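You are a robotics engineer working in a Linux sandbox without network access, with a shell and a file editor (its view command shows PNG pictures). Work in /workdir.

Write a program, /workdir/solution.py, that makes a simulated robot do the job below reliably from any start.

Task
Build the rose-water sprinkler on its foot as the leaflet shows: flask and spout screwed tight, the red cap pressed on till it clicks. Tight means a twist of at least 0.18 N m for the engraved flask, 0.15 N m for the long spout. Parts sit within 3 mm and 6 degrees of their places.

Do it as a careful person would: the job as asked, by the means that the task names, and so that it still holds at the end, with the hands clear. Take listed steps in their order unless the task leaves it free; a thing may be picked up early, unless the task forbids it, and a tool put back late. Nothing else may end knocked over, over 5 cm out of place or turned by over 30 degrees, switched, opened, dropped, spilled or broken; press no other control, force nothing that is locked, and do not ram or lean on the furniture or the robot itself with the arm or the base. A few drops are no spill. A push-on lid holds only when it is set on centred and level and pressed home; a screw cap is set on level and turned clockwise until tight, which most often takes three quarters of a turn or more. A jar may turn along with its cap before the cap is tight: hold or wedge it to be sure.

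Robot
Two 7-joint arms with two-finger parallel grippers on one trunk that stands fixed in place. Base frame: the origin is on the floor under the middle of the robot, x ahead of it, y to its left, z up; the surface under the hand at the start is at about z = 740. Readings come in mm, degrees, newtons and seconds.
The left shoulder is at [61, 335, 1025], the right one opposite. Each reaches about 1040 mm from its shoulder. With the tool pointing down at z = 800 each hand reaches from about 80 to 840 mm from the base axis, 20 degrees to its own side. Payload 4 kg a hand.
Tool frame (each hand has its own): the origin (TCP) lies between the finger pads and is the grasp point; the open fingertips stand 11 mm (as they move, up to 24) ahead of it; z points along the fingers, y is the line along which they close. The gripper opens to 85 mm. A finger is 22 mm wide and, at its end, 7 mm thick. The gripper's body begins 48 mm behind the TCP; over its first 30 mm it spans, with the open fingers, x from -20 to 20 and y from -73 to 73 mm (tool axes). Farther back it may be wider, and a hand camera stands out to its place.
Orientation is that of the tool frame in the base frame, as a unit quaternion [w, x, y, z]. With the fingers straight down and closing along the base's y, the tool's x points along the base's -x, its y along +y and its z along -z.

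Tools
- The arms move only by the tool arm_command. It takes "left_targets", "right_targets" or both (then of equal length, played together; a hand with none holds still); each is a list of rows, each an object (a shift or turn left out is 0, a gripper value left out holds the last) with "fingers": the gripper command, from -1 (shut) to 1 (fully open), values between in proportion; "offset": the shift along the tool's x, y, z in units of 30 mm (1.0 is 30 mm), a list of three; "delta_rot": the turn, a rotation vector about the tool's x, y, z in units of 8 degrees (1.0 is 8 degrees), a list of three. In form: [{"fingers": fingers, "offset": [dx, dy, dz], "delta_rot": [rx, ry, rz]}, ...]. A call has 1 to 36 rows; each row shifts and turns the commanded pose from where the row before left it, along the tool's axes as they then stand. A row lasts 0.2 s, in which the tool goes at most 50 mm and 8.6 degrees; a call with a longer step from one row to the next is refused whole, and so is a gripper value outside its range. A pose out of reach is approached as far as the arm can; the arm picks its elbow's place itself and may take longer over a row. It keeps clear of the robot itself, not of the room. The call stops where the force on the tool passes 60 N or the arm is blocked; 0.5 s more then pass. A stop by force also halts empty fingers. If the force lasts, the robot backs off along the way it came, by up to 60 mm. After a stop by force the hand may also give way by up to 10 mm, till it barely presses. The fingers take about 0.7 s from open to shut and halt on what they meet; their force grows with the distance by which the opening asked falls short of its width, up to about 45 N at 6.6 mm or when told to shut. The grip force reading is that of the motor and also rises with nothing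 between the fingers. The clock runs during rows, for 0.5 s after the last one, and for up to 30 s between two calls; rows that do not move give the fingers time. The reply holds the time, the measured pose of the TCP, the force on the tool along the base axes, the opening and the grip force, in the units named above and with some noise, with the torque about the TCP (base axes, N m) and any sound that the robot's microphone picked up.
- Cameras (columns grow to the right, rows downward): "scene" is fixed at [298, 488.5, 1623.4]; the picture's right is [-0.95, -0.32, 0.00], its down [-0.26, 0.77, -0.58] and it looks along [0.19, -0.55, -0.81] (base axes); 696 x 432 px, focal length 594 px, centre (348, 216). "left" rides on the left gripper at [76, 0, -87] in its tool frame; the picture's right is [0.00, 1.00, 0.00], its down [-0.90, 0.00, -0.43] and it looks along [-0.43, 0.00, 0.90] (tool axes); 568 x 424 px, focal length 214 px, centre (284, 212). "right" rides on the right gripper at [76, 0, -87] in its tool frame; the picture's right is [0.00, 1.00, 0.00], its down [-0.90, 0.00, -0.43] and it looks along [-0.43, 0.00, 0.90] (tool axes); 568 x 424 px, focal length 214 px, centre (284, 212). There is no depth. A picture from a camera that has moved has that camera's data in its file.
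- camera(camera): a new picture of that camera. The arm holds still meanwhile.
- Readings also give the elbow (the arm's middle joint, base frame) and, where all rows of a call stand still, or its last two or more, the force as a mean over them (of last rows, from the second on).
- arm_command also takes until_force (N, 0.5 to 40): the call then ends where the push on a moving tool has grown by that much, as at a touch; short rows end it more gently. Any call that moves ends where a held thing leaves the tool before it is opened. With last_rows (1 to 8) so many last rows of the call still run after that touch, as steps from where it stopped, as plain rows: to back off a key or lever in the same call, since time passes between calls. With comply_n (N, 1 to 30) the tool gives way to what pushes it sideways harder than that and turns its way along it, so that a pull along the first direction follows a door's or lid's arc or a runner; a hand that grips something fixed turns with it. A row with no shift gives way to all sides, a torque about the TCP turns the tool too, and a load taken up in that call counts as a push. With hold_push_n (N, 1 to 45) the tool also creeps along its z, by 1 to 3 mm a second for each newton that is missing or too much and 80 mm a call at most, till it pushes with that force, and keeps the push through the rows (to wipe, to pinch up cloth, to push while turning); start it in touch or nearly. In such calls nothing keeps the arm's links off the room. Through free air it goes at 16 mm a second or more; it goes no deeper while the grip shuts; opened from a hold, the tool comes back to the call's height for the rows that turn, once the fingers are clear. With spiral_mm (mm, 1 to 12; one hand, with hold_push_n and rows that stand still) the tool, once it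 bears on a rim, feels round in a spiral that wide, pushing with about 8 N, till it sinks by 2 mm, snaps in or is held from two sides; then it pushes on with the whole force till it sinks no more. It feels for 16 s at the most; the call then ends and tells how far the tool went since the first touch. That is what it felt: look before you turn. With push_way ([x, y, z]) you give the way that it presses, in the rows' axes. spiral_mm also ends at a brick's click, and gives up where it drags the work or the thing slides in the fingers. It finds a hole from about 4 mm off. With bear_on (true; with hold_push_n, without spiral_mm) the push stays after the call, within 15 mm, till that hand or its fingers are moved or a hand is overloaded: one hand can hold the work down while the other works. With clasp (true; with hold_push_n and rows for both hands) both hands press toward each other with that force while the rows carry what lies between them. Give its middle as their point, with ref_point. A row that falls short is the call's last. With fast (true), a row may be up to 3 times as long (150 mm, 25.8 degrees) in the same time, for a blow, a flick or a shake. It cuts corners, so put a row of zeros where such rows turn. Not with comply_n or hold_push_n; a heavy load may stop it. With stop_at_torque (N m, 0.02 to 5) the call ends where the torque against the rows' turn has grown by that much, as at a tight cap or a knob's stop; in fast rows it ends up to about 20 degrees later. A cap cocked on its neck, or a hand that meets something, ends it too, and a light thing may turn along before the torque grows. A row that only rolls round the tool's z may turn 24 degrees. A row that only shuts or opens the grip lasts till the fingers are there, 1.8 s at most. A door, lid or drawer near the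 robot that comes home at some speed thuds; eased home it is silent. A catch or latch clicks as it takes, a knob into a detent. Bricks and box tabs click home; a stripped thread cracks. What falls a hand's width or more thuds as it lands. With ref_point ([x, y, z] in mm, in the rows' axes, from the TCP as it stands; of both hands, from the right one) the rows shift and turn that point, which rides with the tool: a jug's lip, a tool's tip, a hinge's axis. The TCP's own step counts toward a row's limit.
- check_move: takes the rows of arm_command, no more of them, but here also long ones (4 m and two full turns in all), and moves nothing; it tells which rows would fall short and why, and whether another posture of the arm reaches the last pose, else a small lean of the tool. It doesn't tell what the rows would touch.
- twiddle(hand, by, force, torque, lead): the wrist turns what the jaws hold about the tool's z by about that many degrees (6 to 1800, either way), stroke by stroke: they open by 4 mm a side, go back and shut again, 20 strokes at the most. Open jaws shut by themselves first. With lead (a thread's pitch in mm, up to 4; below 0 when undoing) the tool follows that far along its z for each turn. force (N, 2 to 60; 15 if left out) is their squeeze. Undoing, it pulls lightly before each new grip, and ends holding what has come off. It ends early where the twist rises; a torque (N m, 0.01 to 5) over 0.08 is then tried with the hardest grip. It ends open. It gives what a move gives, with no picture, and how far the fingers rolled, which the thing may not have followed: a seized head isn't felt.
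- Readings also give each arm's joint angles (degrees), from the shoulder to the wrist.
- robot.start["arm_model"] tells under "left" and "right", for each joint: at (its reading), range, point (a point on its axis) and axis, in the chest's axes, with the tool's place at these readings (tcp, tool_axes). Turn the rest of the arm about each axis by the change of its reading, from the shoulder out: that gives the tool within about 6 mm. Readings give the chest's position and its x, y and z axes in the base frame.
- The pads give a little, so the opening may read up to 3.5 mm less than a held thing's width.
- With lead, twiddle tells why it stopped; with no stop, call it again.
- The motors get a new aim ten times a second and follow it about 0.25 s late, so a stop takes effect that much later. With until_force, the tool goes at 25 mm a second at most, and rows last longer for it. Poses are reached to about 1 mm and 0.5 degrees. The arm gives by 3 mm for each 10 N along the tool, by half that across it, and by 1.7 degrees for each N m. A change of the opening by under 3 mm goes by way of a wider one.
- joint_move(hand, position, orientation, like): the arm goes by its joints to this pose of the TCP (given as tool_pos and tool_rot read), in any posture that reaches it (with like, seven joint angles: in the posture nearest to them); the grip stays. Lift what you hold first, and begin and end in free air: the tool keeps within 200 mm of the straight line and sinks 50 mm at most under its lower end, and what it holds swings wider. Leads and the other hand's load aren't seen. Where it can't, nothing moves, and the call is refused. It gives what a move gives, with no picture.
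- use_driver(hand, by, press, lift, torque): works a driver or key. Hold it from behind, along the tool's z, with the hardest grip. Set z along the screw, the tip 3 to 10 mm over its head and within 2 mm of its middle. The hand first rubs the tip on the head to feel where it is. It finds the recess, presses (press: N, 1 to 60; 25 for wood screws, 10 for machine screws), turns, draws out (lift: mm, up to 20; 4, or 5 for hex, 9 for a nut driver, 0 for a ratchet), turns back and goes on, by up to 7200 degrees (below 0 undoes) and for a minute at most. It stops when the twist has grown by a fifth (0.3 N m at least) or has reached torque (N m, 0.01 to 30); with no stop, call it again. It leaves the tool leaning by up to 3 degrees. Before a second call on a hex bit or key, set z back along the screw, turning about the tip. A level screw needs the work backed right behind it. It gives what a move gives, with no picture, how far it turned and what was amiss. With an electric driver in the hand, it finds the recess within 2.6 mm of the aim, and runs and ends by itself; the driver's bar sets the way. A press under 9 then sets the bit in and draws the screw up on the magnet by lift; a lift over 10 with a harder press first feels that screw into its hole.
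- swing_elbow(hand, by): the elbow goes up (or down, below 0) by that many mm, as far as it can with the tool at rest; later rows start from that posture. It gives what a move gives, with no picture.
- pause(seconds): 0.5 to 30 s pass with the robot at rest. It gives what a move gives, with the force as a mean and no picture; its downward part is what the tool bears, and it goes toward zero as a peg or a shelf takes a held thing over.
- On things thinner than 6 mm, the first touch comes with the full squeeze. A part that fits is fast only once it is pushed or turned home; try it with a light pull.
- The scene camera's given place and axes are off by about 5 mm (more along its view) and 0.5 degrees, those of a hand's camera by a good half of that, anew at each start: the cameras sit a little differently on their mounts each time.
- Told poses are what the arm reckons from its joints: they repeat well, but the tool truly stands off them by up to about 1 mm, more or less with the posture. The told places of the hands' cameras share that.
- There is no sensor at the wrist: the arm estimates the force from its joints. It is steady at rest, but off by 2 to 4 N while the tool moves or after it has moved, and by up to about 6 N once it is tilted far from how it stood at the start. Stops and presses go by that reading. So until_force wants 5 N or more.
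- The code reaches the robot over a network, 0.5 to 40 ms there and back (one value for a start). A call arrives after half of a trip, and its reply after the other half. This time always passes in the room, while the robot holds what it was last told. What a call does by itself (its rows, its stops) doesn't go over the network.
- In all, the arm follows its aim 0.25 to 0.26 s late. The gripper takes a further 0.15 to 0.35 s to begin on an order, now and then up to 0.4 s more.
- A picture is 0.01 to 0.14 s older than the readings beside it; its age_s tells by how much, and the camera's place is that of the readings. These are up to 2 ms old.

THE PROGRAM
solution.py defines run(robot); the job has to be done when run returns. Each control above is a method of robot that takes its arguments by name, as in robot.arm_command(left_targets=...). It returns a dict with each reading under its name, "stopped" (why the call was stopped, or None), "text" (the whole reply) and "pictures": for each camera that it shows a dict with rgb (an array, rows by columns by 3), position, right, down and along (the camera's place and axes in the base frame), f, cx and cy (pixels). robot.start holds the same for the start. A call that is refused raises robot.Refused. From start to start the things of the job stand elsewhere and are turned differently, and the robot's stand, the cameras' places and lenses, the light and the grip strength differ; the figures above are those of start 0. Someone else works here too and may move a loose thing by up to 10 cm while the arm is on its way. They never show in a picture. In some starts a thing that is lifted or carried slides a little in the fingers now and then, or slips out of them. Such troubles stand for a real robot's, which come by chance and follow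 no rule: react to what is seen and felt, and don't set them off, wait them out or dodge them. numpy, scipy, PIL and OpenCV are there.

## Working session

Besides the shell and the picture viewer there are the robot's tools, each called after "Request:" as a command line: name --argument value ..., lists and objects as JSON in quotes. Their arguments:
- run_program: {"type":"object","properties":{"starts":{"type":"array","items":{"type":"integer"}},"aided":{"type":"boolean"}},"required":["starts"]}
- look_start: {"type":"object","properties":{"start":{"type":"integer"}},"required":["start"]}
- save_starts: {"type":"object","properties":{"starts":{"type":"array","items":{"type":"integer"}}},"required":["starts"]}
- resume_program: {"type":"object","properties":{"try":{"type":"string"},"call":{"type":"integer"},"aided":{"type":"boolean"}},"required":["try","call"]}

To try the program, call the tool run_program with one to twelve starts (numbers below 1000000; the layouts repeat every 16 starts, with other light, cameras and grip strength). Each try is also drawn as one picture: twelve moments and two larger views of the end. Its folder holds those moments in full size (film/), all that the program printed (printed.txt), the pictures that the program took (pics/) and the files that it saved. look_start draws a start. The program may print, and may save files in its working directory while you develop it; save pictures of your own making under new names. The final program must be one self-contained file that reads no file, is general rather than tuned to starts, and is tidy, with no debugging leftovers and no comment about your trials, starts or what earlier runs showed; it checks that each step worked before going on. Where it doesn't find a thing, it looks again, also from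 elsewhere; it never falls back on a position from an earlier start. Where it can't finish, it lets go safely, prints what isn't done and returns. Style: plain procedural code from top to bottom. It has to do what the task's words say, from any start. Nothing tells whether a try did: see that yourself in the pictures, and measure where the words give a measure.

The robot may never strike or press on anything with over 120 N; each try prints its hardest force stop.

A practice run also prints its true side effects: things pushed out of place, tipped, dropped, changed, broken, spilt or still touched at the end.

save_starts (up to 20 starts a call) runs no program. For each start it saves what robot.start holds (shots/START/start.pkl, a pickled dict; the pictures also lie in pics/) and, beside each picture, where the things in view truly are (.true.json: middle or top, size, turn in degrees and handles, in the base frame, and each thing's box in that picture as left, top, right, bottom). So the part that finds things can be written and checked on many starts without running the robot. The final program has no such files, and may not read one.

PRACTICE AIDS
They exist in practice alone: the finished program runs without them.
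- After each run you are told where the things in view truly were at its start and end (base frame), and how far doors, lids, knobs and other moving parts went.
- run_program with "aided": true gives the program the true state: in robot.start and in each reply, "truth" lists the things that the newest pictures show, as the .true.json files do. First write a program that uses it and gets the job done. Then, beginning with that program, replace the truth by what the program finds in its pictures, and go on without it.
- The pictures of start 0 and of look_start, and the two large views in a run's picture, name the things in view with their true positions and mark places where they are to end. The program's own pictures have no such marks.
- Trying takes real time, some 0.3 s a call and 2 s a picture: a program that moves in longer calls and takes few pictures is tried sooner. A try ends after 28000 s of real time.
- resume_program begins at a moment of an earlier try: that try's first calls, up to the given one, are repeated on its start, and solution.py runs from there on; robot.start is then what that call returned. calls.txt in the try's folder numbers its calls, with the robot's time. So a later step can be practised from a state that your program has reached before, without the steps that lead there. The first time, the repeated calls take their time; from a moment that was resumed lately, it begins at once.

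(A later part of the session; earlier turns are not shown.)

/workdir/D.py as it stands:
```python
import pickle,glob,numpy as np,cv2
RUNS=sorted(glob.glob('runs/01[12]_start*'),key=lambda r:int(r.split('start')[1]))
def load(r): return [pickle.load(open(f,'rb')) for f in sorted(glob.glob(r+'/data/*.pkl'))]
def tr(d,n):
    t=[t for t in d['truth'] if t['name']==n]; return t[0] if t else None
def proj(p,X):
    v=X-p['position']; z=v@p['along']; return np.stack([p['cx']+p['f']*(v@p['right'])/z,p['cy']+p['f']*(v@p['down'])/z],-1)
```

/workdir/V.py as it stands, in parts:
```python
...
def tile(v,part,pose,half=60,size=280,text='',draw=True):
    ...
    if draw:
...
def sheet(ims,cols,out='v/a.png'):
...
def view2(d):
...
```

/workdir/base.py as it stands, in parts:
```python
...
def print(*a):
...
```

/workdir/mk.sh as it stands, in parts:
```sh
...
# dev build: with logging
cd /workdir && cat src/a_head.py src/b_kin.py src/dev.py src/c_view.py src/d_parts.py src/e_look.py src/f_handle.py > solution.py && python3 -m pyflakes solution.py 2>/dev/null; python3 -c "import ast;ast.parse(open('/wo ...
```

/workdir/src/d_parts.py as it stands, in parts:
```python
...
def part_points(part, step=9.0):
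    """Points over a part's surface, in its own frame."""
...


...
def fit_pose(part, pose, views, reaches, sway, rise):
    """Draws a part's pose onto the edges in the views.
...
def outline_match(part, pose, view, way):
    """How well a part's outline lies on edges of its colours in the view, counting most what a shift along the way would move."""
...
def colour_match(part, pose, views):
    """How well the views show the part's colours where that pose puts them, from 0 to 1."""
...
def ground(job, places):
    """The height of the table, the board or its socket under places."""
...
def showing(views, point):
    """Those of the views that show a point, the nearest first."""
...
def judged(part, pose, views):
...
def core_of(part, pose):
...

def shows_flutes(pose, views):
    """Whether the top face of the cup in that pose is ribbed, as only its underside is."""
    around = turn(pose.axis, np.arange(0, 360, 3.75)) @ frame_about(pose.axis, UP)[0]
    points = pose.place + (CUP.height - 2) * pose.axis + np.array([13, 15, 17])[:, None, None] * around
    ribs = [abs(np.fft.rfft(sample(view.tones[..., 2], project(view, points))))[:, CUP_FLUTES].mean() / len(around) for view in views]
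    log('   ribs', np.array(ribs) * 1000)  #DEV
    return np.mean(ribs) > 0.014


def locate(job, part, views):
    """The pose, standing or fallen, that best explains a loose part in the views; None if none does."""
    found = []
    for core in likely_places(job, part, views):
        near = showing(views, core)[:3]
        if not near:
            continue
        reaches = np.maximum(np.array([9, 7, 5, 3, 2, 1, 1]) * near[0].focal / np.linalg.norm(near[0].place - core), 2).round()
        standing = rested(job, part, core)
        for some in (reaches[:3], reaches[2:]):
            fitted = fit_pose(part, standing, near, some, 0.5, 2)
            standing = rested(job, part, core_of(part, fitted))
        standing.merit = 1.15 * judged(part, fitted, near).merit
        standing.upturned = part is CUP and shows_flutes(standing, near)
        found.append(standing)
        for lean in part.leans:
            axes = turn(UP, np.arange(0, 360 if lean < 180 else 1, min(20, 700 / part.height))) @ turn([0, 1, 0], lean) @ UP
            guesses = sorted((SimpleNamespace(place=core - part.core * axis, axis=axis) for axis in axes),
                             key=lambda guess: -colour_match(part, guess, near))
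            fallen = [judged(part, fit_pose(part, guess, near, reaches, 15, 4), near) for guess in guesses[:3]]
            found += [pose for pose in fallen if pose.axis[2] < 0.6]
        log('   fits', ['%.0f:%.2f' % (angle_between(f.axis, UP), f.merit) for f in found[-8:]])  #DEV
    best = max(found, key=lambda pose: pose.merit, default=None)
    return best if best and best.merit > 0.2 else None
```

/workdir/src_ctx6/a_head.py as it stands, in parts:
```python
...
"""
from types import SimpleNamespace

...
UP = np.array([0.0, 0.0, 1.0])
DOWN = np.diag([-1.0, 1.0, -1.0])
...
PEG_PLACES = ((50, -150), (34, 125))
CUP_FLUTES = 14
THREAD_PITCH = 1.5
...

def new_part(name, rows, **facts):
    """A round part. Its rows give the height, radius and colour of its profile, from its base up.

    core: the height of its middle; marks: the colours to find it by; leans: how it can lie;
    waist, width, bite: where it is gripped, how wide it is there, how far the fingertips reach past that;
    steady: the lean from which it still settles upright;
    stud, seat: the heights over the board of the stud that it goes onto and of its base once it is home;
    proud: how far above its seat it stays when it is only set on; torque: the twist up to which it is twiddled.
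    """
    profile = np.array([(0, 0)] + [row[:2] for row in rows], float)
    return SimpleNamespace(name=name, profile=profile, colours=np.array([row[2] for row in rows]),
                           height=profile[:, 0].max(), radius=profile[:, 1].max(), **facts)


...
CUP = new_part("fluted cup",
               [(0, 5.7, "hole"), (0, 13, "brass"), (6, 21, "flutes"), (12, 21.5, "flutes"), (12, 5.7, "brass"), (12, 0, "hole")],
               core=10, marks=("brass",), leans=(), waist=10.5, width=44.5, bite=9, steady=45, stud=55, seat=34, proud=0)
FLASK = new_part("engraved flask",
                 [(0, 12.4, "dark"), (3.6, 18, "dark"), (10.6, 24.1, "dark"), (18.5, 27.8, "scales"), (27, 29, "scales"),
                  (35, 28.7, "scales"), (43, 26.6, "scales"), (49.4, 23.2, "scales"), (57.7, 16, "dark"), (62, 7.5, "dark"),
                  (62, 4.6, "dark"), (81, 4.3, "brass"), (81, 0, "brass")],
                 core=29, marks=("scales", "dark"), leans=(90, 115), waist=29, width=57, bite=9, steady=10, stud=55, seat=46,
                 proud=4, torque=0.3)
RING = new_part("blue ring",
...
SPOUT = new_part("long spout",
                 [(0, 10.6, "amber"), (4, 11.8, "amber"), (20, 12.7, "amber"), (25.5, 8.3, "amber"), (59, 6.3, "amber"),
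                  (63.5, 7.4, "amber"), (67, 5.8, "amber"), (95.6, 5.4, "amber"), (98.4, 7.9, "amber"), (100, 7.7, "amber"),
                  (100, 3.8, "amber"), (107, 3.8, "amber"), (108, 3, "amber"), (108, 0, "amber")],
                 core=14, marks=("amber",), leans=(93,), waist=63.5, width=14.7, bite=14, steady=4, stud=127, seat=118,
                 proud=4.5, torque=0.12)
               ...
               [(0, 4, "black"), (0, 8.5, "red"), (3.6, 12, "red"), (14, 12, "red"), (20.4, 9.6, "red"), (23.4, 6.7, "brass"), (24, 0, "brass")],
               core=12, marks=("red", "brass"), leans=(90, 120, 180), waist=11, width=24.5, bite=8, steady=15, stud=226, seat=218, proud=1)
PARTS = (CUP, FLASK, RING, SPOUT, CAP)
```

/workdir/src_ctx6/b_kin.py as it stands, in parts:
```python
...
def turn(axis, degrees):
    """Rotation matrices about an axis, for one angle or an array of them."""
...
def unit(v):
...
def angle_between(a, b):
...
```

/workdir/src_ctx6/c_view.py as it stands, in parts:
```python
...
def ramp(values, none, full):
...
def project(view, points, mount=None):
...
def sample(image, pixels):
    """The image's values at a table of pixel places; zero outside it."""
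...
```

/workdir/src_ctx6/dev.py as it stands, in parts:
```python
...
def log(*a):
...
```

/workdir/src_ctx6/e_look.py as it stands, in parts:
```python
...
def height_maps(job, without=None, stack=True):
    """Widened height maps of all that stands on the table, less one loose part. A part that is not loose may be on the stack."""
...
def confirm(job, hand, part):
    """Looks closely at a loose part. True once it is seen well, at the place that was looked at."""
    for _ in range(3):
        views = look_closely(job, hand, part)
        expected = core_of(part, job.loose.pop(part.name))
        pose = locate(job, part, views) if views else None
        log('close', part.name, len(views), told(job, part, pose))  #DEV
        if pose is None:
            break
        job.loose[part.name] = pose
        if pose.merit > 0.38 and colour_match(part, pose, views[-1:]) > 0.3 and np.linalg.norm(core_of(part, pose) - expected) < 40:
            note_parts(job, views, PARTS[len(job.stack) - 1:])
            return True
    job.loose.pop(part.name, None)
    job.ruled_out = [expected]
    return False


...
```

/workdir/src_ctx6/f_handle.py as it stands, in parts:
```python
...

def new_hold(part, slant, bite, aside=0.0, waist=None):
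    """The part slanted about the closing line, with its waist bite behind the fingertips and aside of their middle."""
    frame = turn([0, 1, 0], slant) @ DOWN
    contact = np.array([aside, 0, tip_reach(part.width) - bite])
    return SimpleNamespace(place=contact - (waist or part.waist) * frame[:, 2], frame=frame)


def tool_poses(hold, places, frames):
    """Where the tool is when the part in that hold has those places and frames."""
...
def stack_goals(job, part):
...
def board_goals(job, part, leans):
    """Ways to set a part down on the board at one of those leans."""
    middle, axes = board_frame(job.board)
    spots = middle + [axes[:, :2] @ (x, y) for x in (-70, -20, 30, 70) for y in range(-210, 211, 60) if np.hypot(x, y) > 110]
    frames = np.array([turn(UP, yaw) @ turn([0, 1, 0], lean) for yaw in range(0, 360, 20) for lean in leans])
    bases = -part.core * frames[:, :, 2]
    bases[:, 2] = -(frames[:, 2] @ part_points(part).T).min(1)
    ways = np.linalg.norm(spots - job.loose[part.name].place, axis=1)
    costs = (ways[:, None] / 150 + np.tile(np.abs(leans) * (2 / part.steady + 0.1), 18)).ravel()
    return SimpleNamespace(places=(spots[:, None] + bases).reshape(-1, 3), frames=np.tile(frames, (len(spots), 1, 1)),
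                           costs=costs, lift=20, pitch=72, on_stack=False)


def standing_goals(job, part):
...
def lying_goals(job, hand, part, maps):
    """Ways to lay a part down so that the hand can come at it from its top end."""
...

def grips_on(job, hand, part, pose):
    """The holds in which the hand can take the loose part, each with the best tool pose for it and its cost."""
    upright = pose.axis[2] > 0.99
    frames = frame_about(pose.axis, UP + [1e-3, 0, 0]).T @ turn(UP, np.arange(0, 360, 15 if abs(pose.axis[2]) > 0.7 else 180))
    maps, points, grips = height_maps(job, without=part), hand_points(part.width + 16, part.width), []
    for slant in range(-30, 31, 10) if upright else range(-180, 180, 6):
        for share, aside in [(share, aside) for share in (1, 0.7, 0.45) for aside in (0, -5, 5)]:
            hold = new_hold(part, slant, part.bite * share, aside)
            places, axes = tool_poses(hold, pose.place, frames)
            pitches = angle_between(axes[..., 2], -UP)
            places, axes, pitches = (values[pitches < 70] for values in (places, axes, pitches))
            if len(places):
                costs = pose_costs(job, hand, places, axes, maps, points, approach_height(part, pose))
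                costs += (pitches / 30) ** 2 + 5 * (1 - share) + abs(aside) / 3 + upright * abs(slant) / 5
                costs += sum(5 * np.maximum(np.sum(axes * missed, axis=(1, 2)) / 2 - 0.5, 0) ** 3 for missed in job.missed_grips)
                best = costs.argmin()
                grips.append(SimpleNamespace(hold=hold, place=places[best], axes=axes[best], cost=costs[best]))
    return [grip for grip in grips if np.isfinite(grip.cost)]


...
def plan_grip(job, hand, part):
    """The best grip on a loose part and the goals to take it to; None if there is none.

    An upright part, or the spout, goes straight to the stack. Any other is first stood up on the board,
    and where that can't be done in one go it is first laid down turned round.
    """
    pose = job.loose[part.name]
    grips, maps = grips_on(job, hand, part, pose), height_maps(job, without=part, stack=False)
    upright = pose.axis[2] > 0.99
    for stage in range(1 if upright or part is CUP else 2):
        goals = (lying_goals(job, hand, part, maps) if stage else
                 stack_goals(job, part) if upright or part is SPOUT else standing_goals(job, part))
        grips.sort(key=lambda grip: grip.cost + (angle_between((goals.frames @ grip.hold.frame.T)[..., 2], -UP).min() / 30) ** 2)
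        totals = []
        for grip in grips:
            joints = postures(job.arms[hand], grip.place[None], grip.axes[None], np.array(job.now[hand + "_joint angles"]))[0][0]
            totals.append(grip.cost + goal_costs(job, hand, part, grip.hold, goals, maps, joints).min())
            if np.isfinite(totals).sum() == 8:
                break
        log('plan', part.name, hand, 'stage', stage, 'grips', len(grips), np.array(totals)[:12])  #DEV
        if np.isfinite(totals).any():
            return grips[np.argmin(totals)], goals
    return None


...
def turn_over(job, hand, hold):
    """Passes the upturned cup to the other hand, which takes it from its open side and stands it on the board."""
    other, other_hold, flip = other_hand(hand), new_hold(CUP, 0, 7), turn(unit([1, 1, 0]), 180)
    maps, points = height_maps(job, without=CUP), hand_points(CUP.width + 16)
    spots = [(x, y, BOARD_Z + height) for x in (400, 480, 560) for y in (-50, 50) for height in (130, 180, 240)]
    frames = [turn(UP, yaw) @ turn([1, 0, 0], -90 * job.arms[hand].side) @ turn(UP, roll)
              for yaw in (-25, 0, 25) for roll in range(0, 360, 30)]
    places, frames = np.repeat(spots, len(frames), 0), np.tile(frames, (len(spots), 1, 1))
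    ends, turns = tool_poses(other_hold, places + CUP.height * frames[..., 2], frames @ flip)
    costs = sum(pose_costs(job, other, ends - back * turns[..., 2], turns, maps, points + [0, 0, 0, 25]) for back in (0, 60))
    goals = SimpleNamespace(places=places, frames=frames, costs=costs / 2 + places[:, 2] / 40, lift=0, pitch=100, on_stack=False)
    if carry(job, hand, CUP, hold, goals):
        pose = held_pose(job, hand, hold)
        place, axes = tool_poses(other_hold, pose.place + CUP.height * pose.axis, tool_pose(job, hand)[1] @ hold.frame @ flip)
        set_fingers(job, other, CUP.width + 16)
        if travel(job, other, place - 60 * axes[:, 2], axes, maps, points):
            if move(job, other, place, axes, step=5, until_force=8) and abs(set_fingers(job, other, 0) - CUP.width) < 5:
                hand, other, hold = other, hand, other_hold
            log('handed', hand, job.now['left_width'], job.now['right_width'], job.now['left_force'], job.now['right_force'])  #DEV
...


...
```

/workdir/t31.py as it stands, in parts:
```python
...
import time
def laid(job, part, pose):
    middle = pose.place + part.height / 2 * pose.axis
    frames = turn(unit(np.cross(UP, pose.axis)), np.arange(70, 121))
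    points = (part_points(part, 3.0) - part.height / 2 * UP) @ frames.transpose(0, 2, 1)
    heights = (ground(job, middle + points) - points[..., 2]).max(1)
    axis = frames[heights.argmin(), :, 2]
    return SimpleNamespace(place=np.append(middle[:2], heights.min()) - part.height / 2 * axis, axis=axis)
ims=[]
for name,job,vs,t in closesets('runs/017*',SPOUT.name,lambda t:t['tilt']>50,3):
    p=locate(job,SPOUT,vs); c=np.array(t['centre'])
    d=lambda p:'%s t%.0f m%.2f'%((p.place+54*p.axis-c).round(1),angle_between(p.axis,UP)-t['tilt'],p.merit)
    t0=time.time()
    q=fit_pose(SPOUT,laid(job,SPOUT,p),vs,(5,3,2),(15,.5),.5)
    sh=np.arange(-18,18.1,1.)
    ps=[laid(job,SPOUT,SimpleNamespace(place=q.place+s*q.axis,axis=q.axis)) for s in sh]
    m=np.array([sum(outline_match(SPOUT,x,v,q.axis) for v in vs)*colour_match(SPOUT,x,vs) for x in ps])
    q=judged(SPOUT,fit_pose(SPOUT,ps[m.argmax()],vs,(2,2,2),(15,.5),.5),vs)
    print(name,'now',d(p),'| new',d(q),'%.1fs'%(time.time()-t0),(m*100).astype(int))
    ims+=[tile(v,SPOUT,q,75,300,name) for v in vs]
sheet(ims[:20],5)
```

```bash
cd /workdir; wc -l fp0.txt fp1.txt; pgrep -fa t30; cat > t34.py <<'E'
import glob,re,numpy as np
for r in sorted(glob.glob('runs/01[67]*')):
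    o=[]
    for l in open(r+'/log.txt'):
        m=re.match(r'close \w+ (\w+) (\d) mid \[(.*?)\] tilt (\S+) az \S+ merit (\S+) TRUE \[(.*?)\] tilt (\S+)',l)
        if m:
            e=np.linalg.norm(np.array(m[3].split(),float)-np.array(m[6].split(','),float))
            if e>8 or float(m[5])<0.45: o.append('%s:%s(e%.0f,t%s/%s)'%(m[1],m[5],e,m[4],m[7]))
    if o: print(r[5:],' '.join(o[:26]))
E
python3 t34.py; grep -h -A6 '"tumbler"' shots/0/*.true.json | head -3 | cut -c1-100; python3 - <<'E'
import pickle
d=pickle.load(open('runs/017_start77/data/003.pkl','rb'))
for n in (1,2,3,4,9,10):
    d=pickle.load(open('/workdir/runs/017_start77/data/%03d.pkl'%n,'rb'))
    for t in d['truth'] or []:
        if n==1 or t['name']=='tumbler': print(t)
E
```

```text
  263 fp0.txt
  254 fp1.txt
  517 total
016_start51 cap:0.41(e1,t0/0)
016_start55 flask:0.44(e2,t101/101) flask:0.24(e995,t0/101)
016_start59 cap:0.43(e1,t91/120) cap:0.44(e2,t88/120)
017_start55 flask:0.42(e1,t101/101) flask:0.43(e1,t102/101) flask:0.43(e1,t101/101) flask:0.43(e2,t101/101) flask:0.43(e2,t101/101) flask:0.43(e2,t102/101) flask:0.43(e2,t101/101) flask:0.42(e2,t101/101) flask:0.44(e1,t102/101) flask:0.44(e1,t102/101)
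017_start64 cap:0.38(e1,t0/0)
017_start67 cap:0.42(e1,t0/0)
017_start69 flask:0.41(e1,t100/101) cap:0.35(e2,t0/0) cap:0.33(e2,t0/0) cap:0.31(e2,t0/0) cap:0.43(e2,t0/0)
017_start70 cup:0.37(e3,t0/180) cup:0.37(e3,t0/180) cup:0.34(e3,t0/180) cup:0.41(e2,t0/180)
017_start73 spout:0.29(e3,t96/94) spout:0.28(e2,t95/94) spout:0.32(e1,t93/94) spout:0.27(e4,t98/94) spout:0.31(e2,t94/94) spout:0.31(e2,t94/94) spout:0.26(e4,t97/94) spout:0.35(e3,t96/94) spout:0.33(e3,t96/94) spout:0.22(e8,t99/94) spout:0.34(e2,t95/94) spout:0.33(e3,t97/94) spout:0.32(e3,t97/94) spout:0.33(e2,t95/94) spout:0.30(e2,t95/94) spout:0.30(e4,t97/94) spout:0.33(e3,t96/94) spout:0.35(e3,t95/94) spout:0.33(e4,t97/94) spout:0.33(e1,t94/94) spout:0.34(e1,t94/94) spout:0.22(e9,t99/94) spout:0.31(e2,t95/94) spout:0.33(e2,t95/94) spout:0.35(e3,t96/94) spout:0.34(e3,t95/94)
017_start74 cup:0.28(e6,t24/165) cup:0.35(e4,t14/165) cup:0.33(e5,t18/165) cup:0.30(e6,t22/165) cup:0.35(e5,t16/165) cup:0.31(e5,t18/165) cup:0.32(e5,t20/165) cup:0.37(e5,t18/165) cup:0.35(e5,t16/165) cup:0.36(e6,t20/165) cup:0.31(e5,t18/165) cup:0.31(e5,t18/165) cup:0.38(e5,t18/165) cup:0.33(e5,t20/165) cup:0.37(e5,t18/165) cup:0.32(e4,t18/165) cup:0.33(e4,t18/165) cup:0.37(e5,t18/165) cup:0.29(e6,t24/165) cup:0.34(e5,t18/165) cup:0.32(e5,t20/165)
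017_start77 flask:0.44(e1,t102/101) flask:0.37(e1,t101/101) flask:0.39(e1,t101/101) flask:0.36(e1,t101/101) flask:0.36(e2,t102/101) flask:0.36(e2,t101/101) flask:0.37(e1,t101/101) flask:0.37(e1,t102/101) flask:0.38(e1,t101/101) flask:0.37(e1,t101/101) flask:0.37(e1,t101/101) flask:0.38(e1,t101/101) flask:0.37(e1,t101/101) flask:0.37(e1,t101/101) flask:0.38(e1,t101/101)
017_start78 flask:0.37(e2,t101/101) flask:0.37(e2,t101/101) flask:0.38(e2,t101/101) flask:0.40(e2,t101/101) spout:0.34(e7,t96/99) spout:0.24(e15,t104/99) spout:0.29(e11,t102/99) spout:0.38(e6,t96/99) spout:0.33(e5,t94/99) spout:0.27(e14,t104/99) spout:0.28(e5,t94/99) spout:0.39(e5,t95/99)
{'name': 'fluted cup', 'centre': [366.0, -102.0, 758.0], 'size': [45.0, 45.0, 12.0], 'yaw': 54.0, 'tilt': 0, 'foot_top_z': [752.0, 764.0]}
{'name': 'blue ring', 'centre': [549.0, -111.0, 758.0], 'size': [30.0, 30.0, 12.0], 'yaw': -149.0, 'tilt': 0, 'foot_top_z': [752.0, 764.0]}
{'name': 'engraved flask', 'centre': [545.0, 63.0, 792.0], 'size': [58.0, 58.0, 81.0], 'yaw': -109.0, 'tilt': 0, 'foot_top_z': [752.0, 833.0]}
{'name': 'long spout', 'centre': [515.0, -220.0, 806.0], 'size': [26.0, 26.0, 108.0], 'yaw': -90.0, 'tilt': 0, 'foot_top_z': [752.0, 860.0]}
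{'name': 'red cap', 'centre': [348.0, 15.0, 764.0], 'size': [25.0, 25.0, 24.0], 'yaw': 73.0, 'tilt': 0, 'foot_top_z': [752.0, 776.0]}
{'name': 'sprinkler foot', 'centre': [465.0, -70.0, 779.0], 'size': [58.0, 67.0, 55.0], 'yaw': -90.0, 'tilt': 0, 'foot_top_z': [752.0, 807.0]}
{'name': 'tumbler', 'centre': [525.0, -432.0, 769.0], 'size': [49.0, 47.0, 58.0], 'yaw': -90.0, 'tilt': 0, 'foot_top_z': [740.0, 798.0]}
{'name': 'red work board', 'centre': [465.0, -70.0, 751.0], 'size': [540.0, 240.0, 22.0], 'yaw': -90.0, 'tilt': 0, 'foot_top_z': [740.0, 762.0]}
{'name': 'tumbler', 'centre': [606.0, -432.0, 769.0], 'size': [49.0, 47.0, 58.0], 'yaw': -90.0, 'tilt': 0, 'foot_top_z': [740.0, 798.0]}
{'name': 'sprinkler leaflet', 'centre': [786.0, -187.0, 873.0], 'size': [420.0, 193.0, 265.0], 'yaw': -80.0, 'tilt': 0, 'foot_top_z': [740.0, 1005.0]}
{'name': 'tumbler', 'centre': [525.0, -513.0, 769.0], 'size': [49.0, 47.0, 58.0], 'yaw': -90.0, 'tilt': 0, 'foot_top_z': [740.0, 798.0]}
{'name': 'tumbler', 'centre': [606.0, -513.0, 769.0], 'size': [49.0, 47.0, 58.0], 'yaw': -90.0, 'tilt': 0, 'foot_top_z': [740.0, 798.0]}
{'name': 'tumbler', 'centre': [525.0, -432.0, 769.0], 'size': [49.0, 47.0, 58.0], 'yaw': -90.0, 'tilt': 0, 'foot_top_z': [740.0, 798.0]}
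{'name': 'tumbler', 'centre': [606.0, -432.0, 769.0], 'size': [49.0, 47.0, 58.0], 'yaw': -90.0, 'tilt': 0, 'foot_top_z': [740.0, 798.0]}
{'name': 'tumbler', 'centre': [525.0, -513.0, 769.0], 'size': [49.0, 47.0, 58.0], 'yaw': -90.0, 'tilt': 0, 'foot_top_z': [740.0, 798.0]}
{'name': 'tumbler', 'centre': [606.0, -513.0, 769.0], 'size': [49.0, 47.0, 58.0], 'yaw': -90.0, 'tilt': 0, 'foot_top_z': [740.0, 798.0]}
{'name': 'tumbler', 'centre': [525.0, -432.0, 769.0], 'size': [49.0, 47.0, 58.0], 'yaw': -90.0, 'tilt': 0, 'foot_top_z': [740.0, 798.0]}
{'name': 'tumbler', 'centre': [525.0, -513.0, 769.0], 'size': [49.0, 47.0, 58.0], 'yaw': -90.0, 'tilt': 0, 'foot_top_z': [740.0, 798.0]}
{'name': 'tumbler', 'centre': [525.0, -594.0, 769.0], 'size': [49.0, 47.0, 58.0], 'yaw': -90.0, 'tilt': 0, 'foot_top_z': [740.0, 798.0]}
{'name': 'tumbler', 'centre': [606.0, -432.0, 769.0], 'size': [49.0, 47.0, 58.0], 'yaw': -90.0, 'tilt': 0, 'foot_top_z': [740.0, 798.0]}
{'name': 'tumbler', 'centre': [606.0, -513.0, 769.0], 'size': [49.0, 47.0, 58.0], 'yaw': -90.0, 'tilt': 0, 'foot_top_z': [740.0, 798.0]}
{'name': 'tumbler', 'centre': [606.0, -594.0, 769.0], 'size': [49.0, 47.0, 58.0], 'yaw': -90.0, 'tilt': 0, 'foot_top_z': [740.0, 798.0]}
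{'name': 'tumbler', 'centre': [525.0, -432.0, 769.0], 'size': [49.0, 47.0, 58.0], 'yaw': -90.0, 'tilt': 0, 'foot_top_z': [740.0, 798.0]}
{'name': 'tumbler', 'centre': [525.0, -513.0, 769.0], 'size': [49.0, 47.0, 58.0], 'yaw': -90.0, 'tilt': 0, 'foot_top_z': [740.0, 798.0]}
{'name': 'tumbler', 'centre': [525.0, -594.0, 769.0], 'size': [49.0, 47.0, 58.0], 'yaw': -90.0, 'tilt': 0, 'foot_top_z': [740.0, 798.0]}
{'name': 'tumbler', 'centre': [606.0, -432.0, 769.0], 'size': [49.0, 47.0, 58.0], 'yaw': -90.0, 'tilt': 0, 'foot_top_z': [740.0, 798.0]}
{'name': 'tumbler', 'centre': [606.0, -513.0, 769.0], 'size': [49.0, 47.0, 58.0], 'yaw': -90.0, 'tilt': 0, 'foot_top_z': [740.0, 798.0]}
{'name': 'tumbler', 'centre': [606.0, -594.0, 769.0], 'size': [49.0, 47.0, 58.0], 'yaw': -90.0, 'tilt': 0, 'foot_top_z': [740.0, 798.0]}
{'name': 'tumbler', 'centre': [525.0, -432.0, 769.0], 'size': [49.0, 47.0, 58.0], 'yaw': -90.0, 'tilt': 0, 'foot_top_z': [740.0, 798.0]}
{'name': 'tumbler', 'centre': [606.0, -432.0, 769.0], 'size': [49.0, 47.0, 58.0], 'yaw': -90.0, 'tilt': 0, 'foot_top_z': [740.0, 798.0]}
{'name': 'tumbler', 'centre': [525.0, -513.0, 769.0], 'size': [49.0, 47.0, 58.0], 'yaw': -90.0, 'tilt': 0, 'foot_top_z': [740.0, 798.0]}
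{'name': 'tumbler', 'centre': [606.0, -513.0, 769.0], 'size': [49.0, 47.0, 58.0], 'yaw': -90.0, 'tilt': 0, 'foot_top_z': [740.0, 798.0]}
{'name': 'tumbler', 'centre': [525.0, -594.0, 769.0], 'size': [49.0, 47.0, 58.0], 'yaw': -90.0, 'tilt': 0, 'foot_top_z': [740.0, 798.0]}
{'name': 'tumbler', 'centre': [606.0, -432.0, 769.0], 'size': [49.0, 47.0, 58.0], 'yaw': -90.0, 'tilt': 0, 'foot_top_z': [740.0, 798.0]}
{'name': 'tumbler', 'centre': [525.0, -432.0, 769.0], 'size': [49.0, 47.0, 58.0], 'yaw': -90.0, 'tilt': 0, 'foot_top_z': [740.0, 798.0]}
{'name': 'tumbler', 'centre': [606.0, -513.0, 769.0], 'size': [49.0, 47.0, 58.0], 'yaw': -90.0, 'tilt': 0, 'foot_top_z': [740.0, 798.0]}
{'name': 'tumbler', 'centre': [525.0, -513.0, 769.0], 'size': [49.0, 47.0, 58.0], 'yaw': -90.0, 'tilt': 0, 'foot_top_z': [740.0, 798.0]}
{'name': 'tumbler', 'centre': [606.0, -594.0, 769.0], 'size': [49.0, 47.0, 58.0], 'yaw': -90.0, 'tilt': 0, 'foot_top_z': [740.0, 798.0]}
{'name': 'tumbler', 'centre': [525.0, -594.0, 769.0], 'size': [49.0, 47.0, 58.0], 'yaw': -90.0, 'tilt': 0, 'foot_top_z': [740.0, 798.0]}grep: shots/0/*.true.json: No such file or directory
```

```bash
cd /workdir; export OMP_NUM_THREADS=1
cat > t35.py <<'E'
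exec(open('V.py').read())
log=lambda *a:None
ims=[]
for r,n in (('016_start51',38),('016_start60',30),('016_start53',44),('017_start69',46),('017_start77',0),('017_start78',0)):
    if not n:
        pics=[]
        for l in open('runs/'+r+'/log.txt'):
            if l.startswith('pic'): pics.append(int(l.split()[1]))
            if l.startswith('close engraved') and 'merit 0.37' in l: n=pics[-1]; break
    ds=[pickle.load(open('runs/%s/data/%03d.pkl'%(r,k),'rb')) for k in (n-1,n)]
    jv=[view2(d) for d in ds]; job,vs=jv[1][0],[v for _,v in jv]
    p=locate(job,FLASK,vs)
    for v in showing(vs,core_of(FLASK,p))[:1]:
        q=judged(FLASK,fit_pose(FLASK,p,[v],(2,),1,1),[v])
        ims.append(tile(v,FLASK,p,70,300,'%s %.2f c%.2f s%.2f'%(r[-2:],p.merit,colour_match(FLASK,p,[v]),q.support)))
        rgb=v.rgb; v.rgb=(np.dstack([v.colours['scales'],v.colours['dark'],v.colours['brass']])*255).astype(np.uint8); ims.append(tile(v,FLASK,p,70,300,draw=False)); v.rgb=rgb
sheet(ims,4)
E
python3 t35.py
```

```text
(no output)
```

View /workdir/v/a.png

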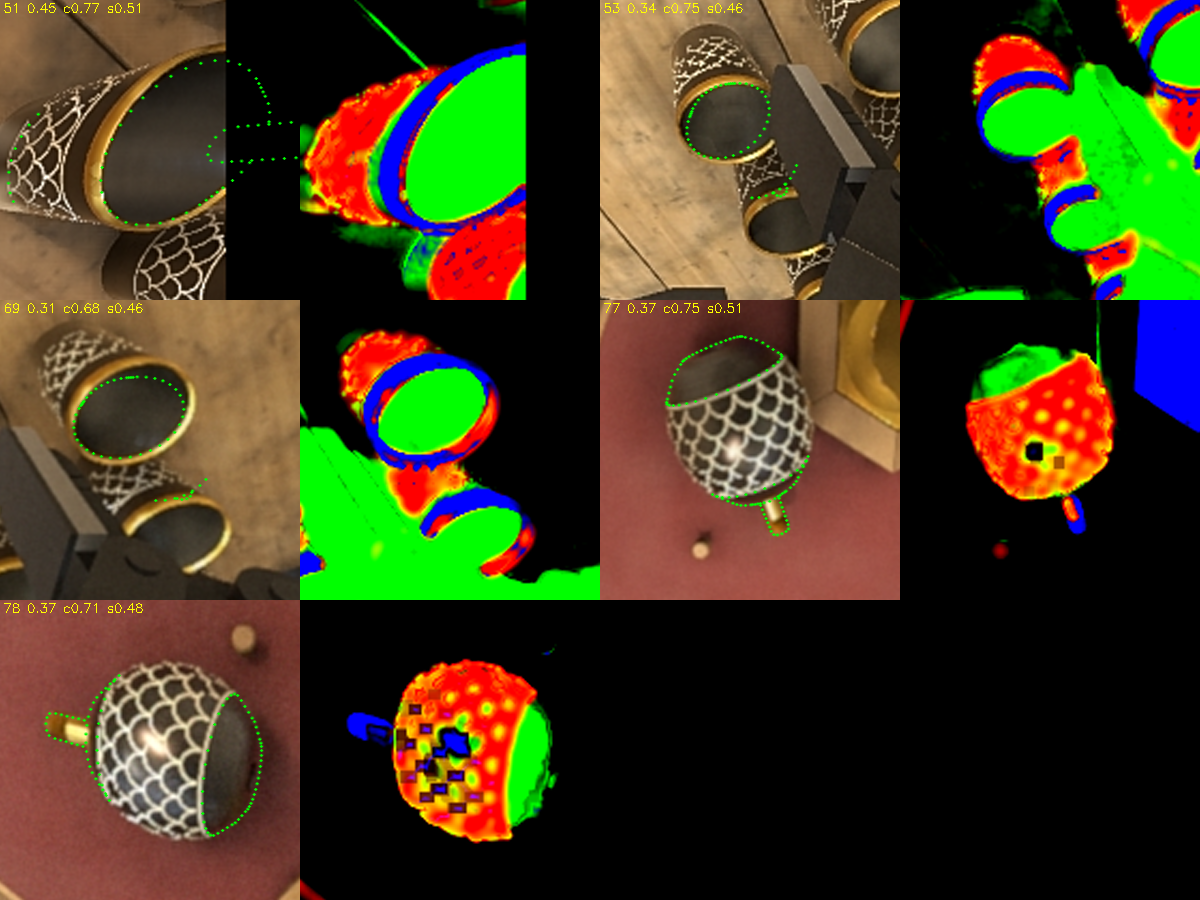

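```bash
cd /workdir; export OMP_NUM_THREADS=1
python3 - <<'E'
def sub(f,a,b):
    s=open(f).read(); assert s.count(a)==1,(f,a,s.count(a)); open(f,'w').write(s.replace(a,b))
d='src/d_parts.py'
sub(d,'''def shows_flutes(pose, views):''','''def laid(job, part, pose):
    """A long part's fallen pose, tipped and lifted so that it rests on the ground at both ends."""
    middle = pose.place + part.height / 2 * pose.axis
    frames = turn(unit(np.cross(UP, pose.axis)), np.arange(70, 121))
    points = (part_points(part, 3.0) - part.height / 2 * UP) @ frames.transpose(0, 2, 1)
    heights = (ground(job, middle + points) - points[..., 2]).max(1)
    axis = frames[heights.argmin(), :, 2]
    return SimpleNamespace(place=np.append(middle[:2], heights.min()) - part.height / 2 * axis, axis=axis)


def fit_lying(job, part, pose, views):
    """Fits a long part as it lies on the ground; its edges alone tell little of its height and of its place lengthwise."""
    for _ in range(2):
        pose = fit_pose(part, laid(job, part, pose), views, (5, 3, 2), (15, 0.5), 0.5)
        shifted = [laid(job, part, SimpleNamespace(place=pose.place + shift * pose.axis, axis=pose.axis)) for shift in range(-18, 19)]
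        pose = max(shifted, key=lambda guess: colour_match(part, guess, views)
                   * sum(outline_match(part, guess, view, guess.axis) for view in views))
    return judged(part, fit_pose(part, pose, views, (2, 2), (15, 0.5), 0.5), views)


def shows_flutes(pose, views):''')
sub(d,'''    points = pose.place + (CUP.height - 2) * pose.axis + np.array([13, 15, 17])[:, None, None] * around
    ribs = [abs(np.fft.rfft(sample(view.tones[..., 2], project(view, points))))[:, CUP_FLUTES].mean() / len(around) for view in views]
    log('   ribs', np.array(ribs) * 1000)  #DEV
    return np.mean(ribs) > 0.014
''','''    points = pose.place + (CUP.height - 1) * pose.axis + np.array([12, 14, 16])[:, None, None] * around
    waves = np.fft.rfft([sample(view.tones[..., 2], project(view, points)) for view in views]) / len(around)
    return np.linalg.norm(waves[..., CUP_FLUTES - 3:CUP_FLUTES + 4], axis=-1).mean() > 0.025
''')
sub('src/a_head.py','CUP_FLUTES = 14','CUP_FLUTES = 16')
sub(d,'''    best = max(found, key=lambda pose: pose.merit, default=None)
    return best if best and best.merit > 0.2 else None
''','''    best = max(found, key=lambda pose: pose.merit, default=None)
    if best and part is SPOUT and best.axis[2] < 0.6:
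        lying = fit_lying(job, part, best, showing(views, core_of(part, best))[:3] or views)
        best = lying if lying.merit > 0.6 * best.merit else best
    return best if best and best.merit > 0.18 else None
''')
e='src/e_look.py'
sub(e,'''    """Looks closely at a loose part. True once it is seen well, at the place that was looked at."""
    for _ in range(3):''','''    """Looks closely at a loose part. True once it is seen at the place that was looked at: well, or else again and again."""
    for needed in (0.38, 0.3, 0.23):''')
sub(e,"pose.merit > 0.38 and","pose.merit > needed and")
f='src/f_handle.py'
sub(f,'''def new_hold(part, slant, bite, aside=0.0, waist=None):
    """The part slanted about the closing line, with its waist bite behind the fingertips and aside of their middle."""
    frame = turn([0, 1, 0], slant) @ DOWN''','''def new_hold(part, slant, bite, aside=0.0, waist=None, skew=0.0):
    """The part with its waist bite behind the fingertips and aside of their middle.

    It is slanted about the closing line and then skewed about the tool's z.
    """
    frame = turn([0, 0, 1], skew) @ turn([0, 1, 0], slant) @ DOWN''')
sub(f,'''    """Ways to set a part down on the board at one of those leans."""''','''    """Ways to set a part down on the board at one of those leans, best near by and away from the other parts."""''')
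sub(f,'''    ways = np.linalg.norm(spots - job.loose[part.name].place, axis=1)
    costs = (ways[:, None] / 150 + np.tile(np.abs(leans) * (2 / part.steady + 0.1), 18)).ravel()''','''    gaps = {name: np.linalg.norm(spots - pose.place, axis=1) for name, pose in job.loose.items()}
    costs = gaps.pop(part.name) / 150 + sum(3 * ramp(gap, 120, 50) for gap in gaps.values())
    costs = (costs[:, None] + np.tile(np.abs(leans) * (2 / part.steady + 0.1), 18)).ravel()''')
sub(f,'''def grips_on(job, hand, part, pose):
    """The holds in which the hand can take the loose part, each with the best tool pose for it and its cost."""''','''def grips_on(job, hand, part, pose, skews):
    """The holds at those skews in which the hand can take the loose part, each with the best tool pose for it and its cost."""''')
sub(f,'''        for share, aside in [(share, aside) for share in (1, 0.7, 0.45) for aside in (0, -5, 5)]:
            hold = new_hold(part, slant, part.bite * share, aside)
            places, axes = tool_poses(hold, pose.place, frames)
            pitches = angle_between(axes[..., 2], -UP)
            places, axes, pitches = (values[pitches < 70] for values in (places, axes, pitches))''','''        for share, aside, skew in product((1, 0.7, 0.45), (0, -5, 5), skews):
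            hold = new_hold(part, slant, part.bite * share, aside, skew=skew)
            places, axes = tool_poses(hold, pose.place, frames)
            pitches = angle_between(axes[..., 2], -UP)
            places, axes, pitches = (values[pitches < (25 if skew else 70)] for values in (places, axes, pitches))''')
sub('src/a_head.py','from types import','from itertools import product\nfrom types import')
sub(f,'''    An upright part, or the spout, goes straight to the stack. Any other is first stood up on the board,
    and where that can't be done in one go it is first laid down turned round.
    """
    pose = job.loose[part.name]
    grips, maps = grips_on(job, hand, part, pose), height_maps(job, without=part, stack=False)
    upright = pose.axis[2] > 0.99
    for stage in range(1 if upright or part is CUP else 2):
        goals = (lying_goals(job, hand, part, maps) if stage else
                 stack_goals(job, part) if upright or part is SPOUT else standing_goals(job, part))
''','''    An upright part, or the spout, goes straight to the stack. Any other is first stood up on the board.
    Where that can't be done in one go it is first laid down elsewhere, and for that it may be taken askew.
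    """
    pose, maps = job.loose[part.name], height_maps(job, without=part, stack=False)
    upright = pose.axis[2] > 0.99
    for stage, skews in enumerate([(0,)] if upright or part is CUP else [(0,), (0,), part.skews]):
        grips = grips_on(job, hand, part, pose, skews)
        goals = (lying_goals(job, hand, part, maps) if stage else
                 stack_goals(job, part) if upright or part is SPOUT else standing_goals(job, part))
''')
sub(f,"new_hold(CUP, 0, 7), turn","new_hold(CUP, 0, CUP.bite), turn")
a='src/a_head.py'
sub(a,'''def new_part(name, rows, **facts):''','''def new_part(name, rows, skews=(), **facts):''')
sub(a,'''    steady: the lean from which it still settles upright;''','''    skews: how far askew it can be gripped as it lies; steady: the lean from which it still settles upright;''')
sub(a,"radius=profile[:, 1].max(), **facts)","radius=profile[:, 1].max(), skews=skews, **facts)")
sub(a,"proud=4, torque=0.3)","proud=4, torque=0.3, skews=(-40, -20, 20, 40))")
sub(a,"stud=226, seat=218, proud=1)","stud=226, seat=218,\n               proud=1, skews=(-45, 45, 90))")
E
cat t23.py; cat t9.py | head -40
```

```text
exec(open('t9.py').read().split("if __name__")[0])
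rng=np.random.default_rng(int(sys.argv[1]))
for r in RUNS[int(sys.argv[1])::5][:3]:
    job=setup(r); print(r); L=dict(job.loose)
    # turn over
    job.stack=[FOOT,CUP]; pose=job.loose[CUP.name]; hand=HANDS[int(pose.place[1]<0)]
    plan=grab(job,hand,CUP); lg=log; log=lambda *a:print('     ',*[str(x)[:60] for x in a]); t=time.time()
    turn_over(job,hand,plan[0].hold); log=lg; print('   over',job.robot.jump,job.robot.top,job.loose.get(CUP.name),time.time()-t)
    for part,lean in ((SPOUT,93),(SPOUT,93),(SPOUT,93),(FLASK,115),(RING,90),(CAP,120),(CAP,180)):
        k=[p.name for p in PARTS].index(part.name); job.stack=[FOOT,*PARTS[:k+1]]; job.loose={p.name:L[p.name] for p in PARTS[k:]}
        while True:
            core=np.append(job.board[:2]+rng.uniform([-170,-330],[170,330]),0)
            if np.linalg.norm(core[:2]-job.board[:2])>90: break
        ax=turn(UP,rng.uniform(0,360))@turn([0,1,0],lean)@UP
        pts=(part_points(part,2)-part.core*UP)@frame_about(ax,UP+[1e-3,0,0])
        core[2]=(ground(job,core+pts)-pts[:,2]).max()
        job.loose[part.name]=SimpleNamespace(place=core-part.core*ax,axis=ax); print(' ',part.name,(core-np.append(job.board[:2],0)).round(),ax)
        fit(job,part)
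exec(open('V.py').read())
import time
VERB=len(sys.argv)>2
log=(lambda *a:print('      ',*a)) if VERB else (lambda *a:None)
extra=lambda r:''
st=pickle.load(open('shots/0/start.pkl','rb'))
class Fake:
    class Refused(Exception): pass
    def __init__(s,job): s.job=job; s.now={k:v for k,v in st.items() if k.startswith(('left_','right_','time'))}; s.now.update(text='',stopped=None); s.jump=0; s.top=0
    def put(s,h,p,R,near):
        j,c=postures(s.job.arms[h],p[None],R[None],np.array(near)); x,y,z,w=Rotation.from_matrix(R).as_quat()
        s.now=dict(s.now); s.now[h+'_tool_pos']=p; s.now[h+'_tool_rot']=[w,x,y,z]
        if np.isfinite(c[0]): s.jump=max(s.jump,abs(j[0]-near).max()); s.now[h+'_joint angles']=j[0]
        else: s.jump=999
        s.top=max(s.top,p[2])
    def arm_command(s,**k):
        for h in HANDS:
            for row in k.get(h+'_targets',[]):
                w,x,y,z=s.now[h+'_tool_rot']; R=Rotation.from_quat([x,y,z,w]).as_matrix(); p=np.array(s.now[h+'_tool_pos'])
                if 'fingers' in row: s.now[h+'_width']=max((row['fingers']+1)*42.5,s.width)
                s.put(h,p+R@np.array(row.get('offset',[0,0,0]))*30,R@Rotation.from_rotvec(np.array(row.get('delta_rot',[0,0,0]))*8.,degrees=True).as_matrix(),s.now[h+'_joint angles'])
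        return s.now
    def joint_move(s,hand,position,orientation,like):
        w,x,y,z=orientation; s.put(hand,np.array(position),Rotation.from_quat([x,y,z,w]).as_matrix(),like); s.jm+=1; return s.now
def setup(r):
    job,V=calibrated(r); job.board=job.boards['left']
    job.arms={h:read_arm(st,h) for h in HANDS}; job.bare=np.zeros(MAP_SHAPE,np.float32); job.loose={}; job.stack=[FOOT]; job.missed_grips=[]
    job.aim=dict.fromkeys(HANDS); job.clicked=False
    note_bare(job,V)
    for part in PARTS:
        vs=[v for v in V if v.d['tag']==part.name][:2]
        job.board=job.boards[vs[0].d['hand']]
        p=locate(job,part,vs)
        if p is None or p.merit<.33: p=locate(job,part,[v for v in V if v.d['tag']==part.name][1:])
        job.loose[part.name]=p
    for h in HANDS: job.cameras[h].board=job.board
    job.robot=Fake(job); job.now=job.robot.now; job.robot.jm=0
    return job
def grab(job,hand,part):
    pose=job.loose[part.name]; R=job.robot; R.width=part.width
```

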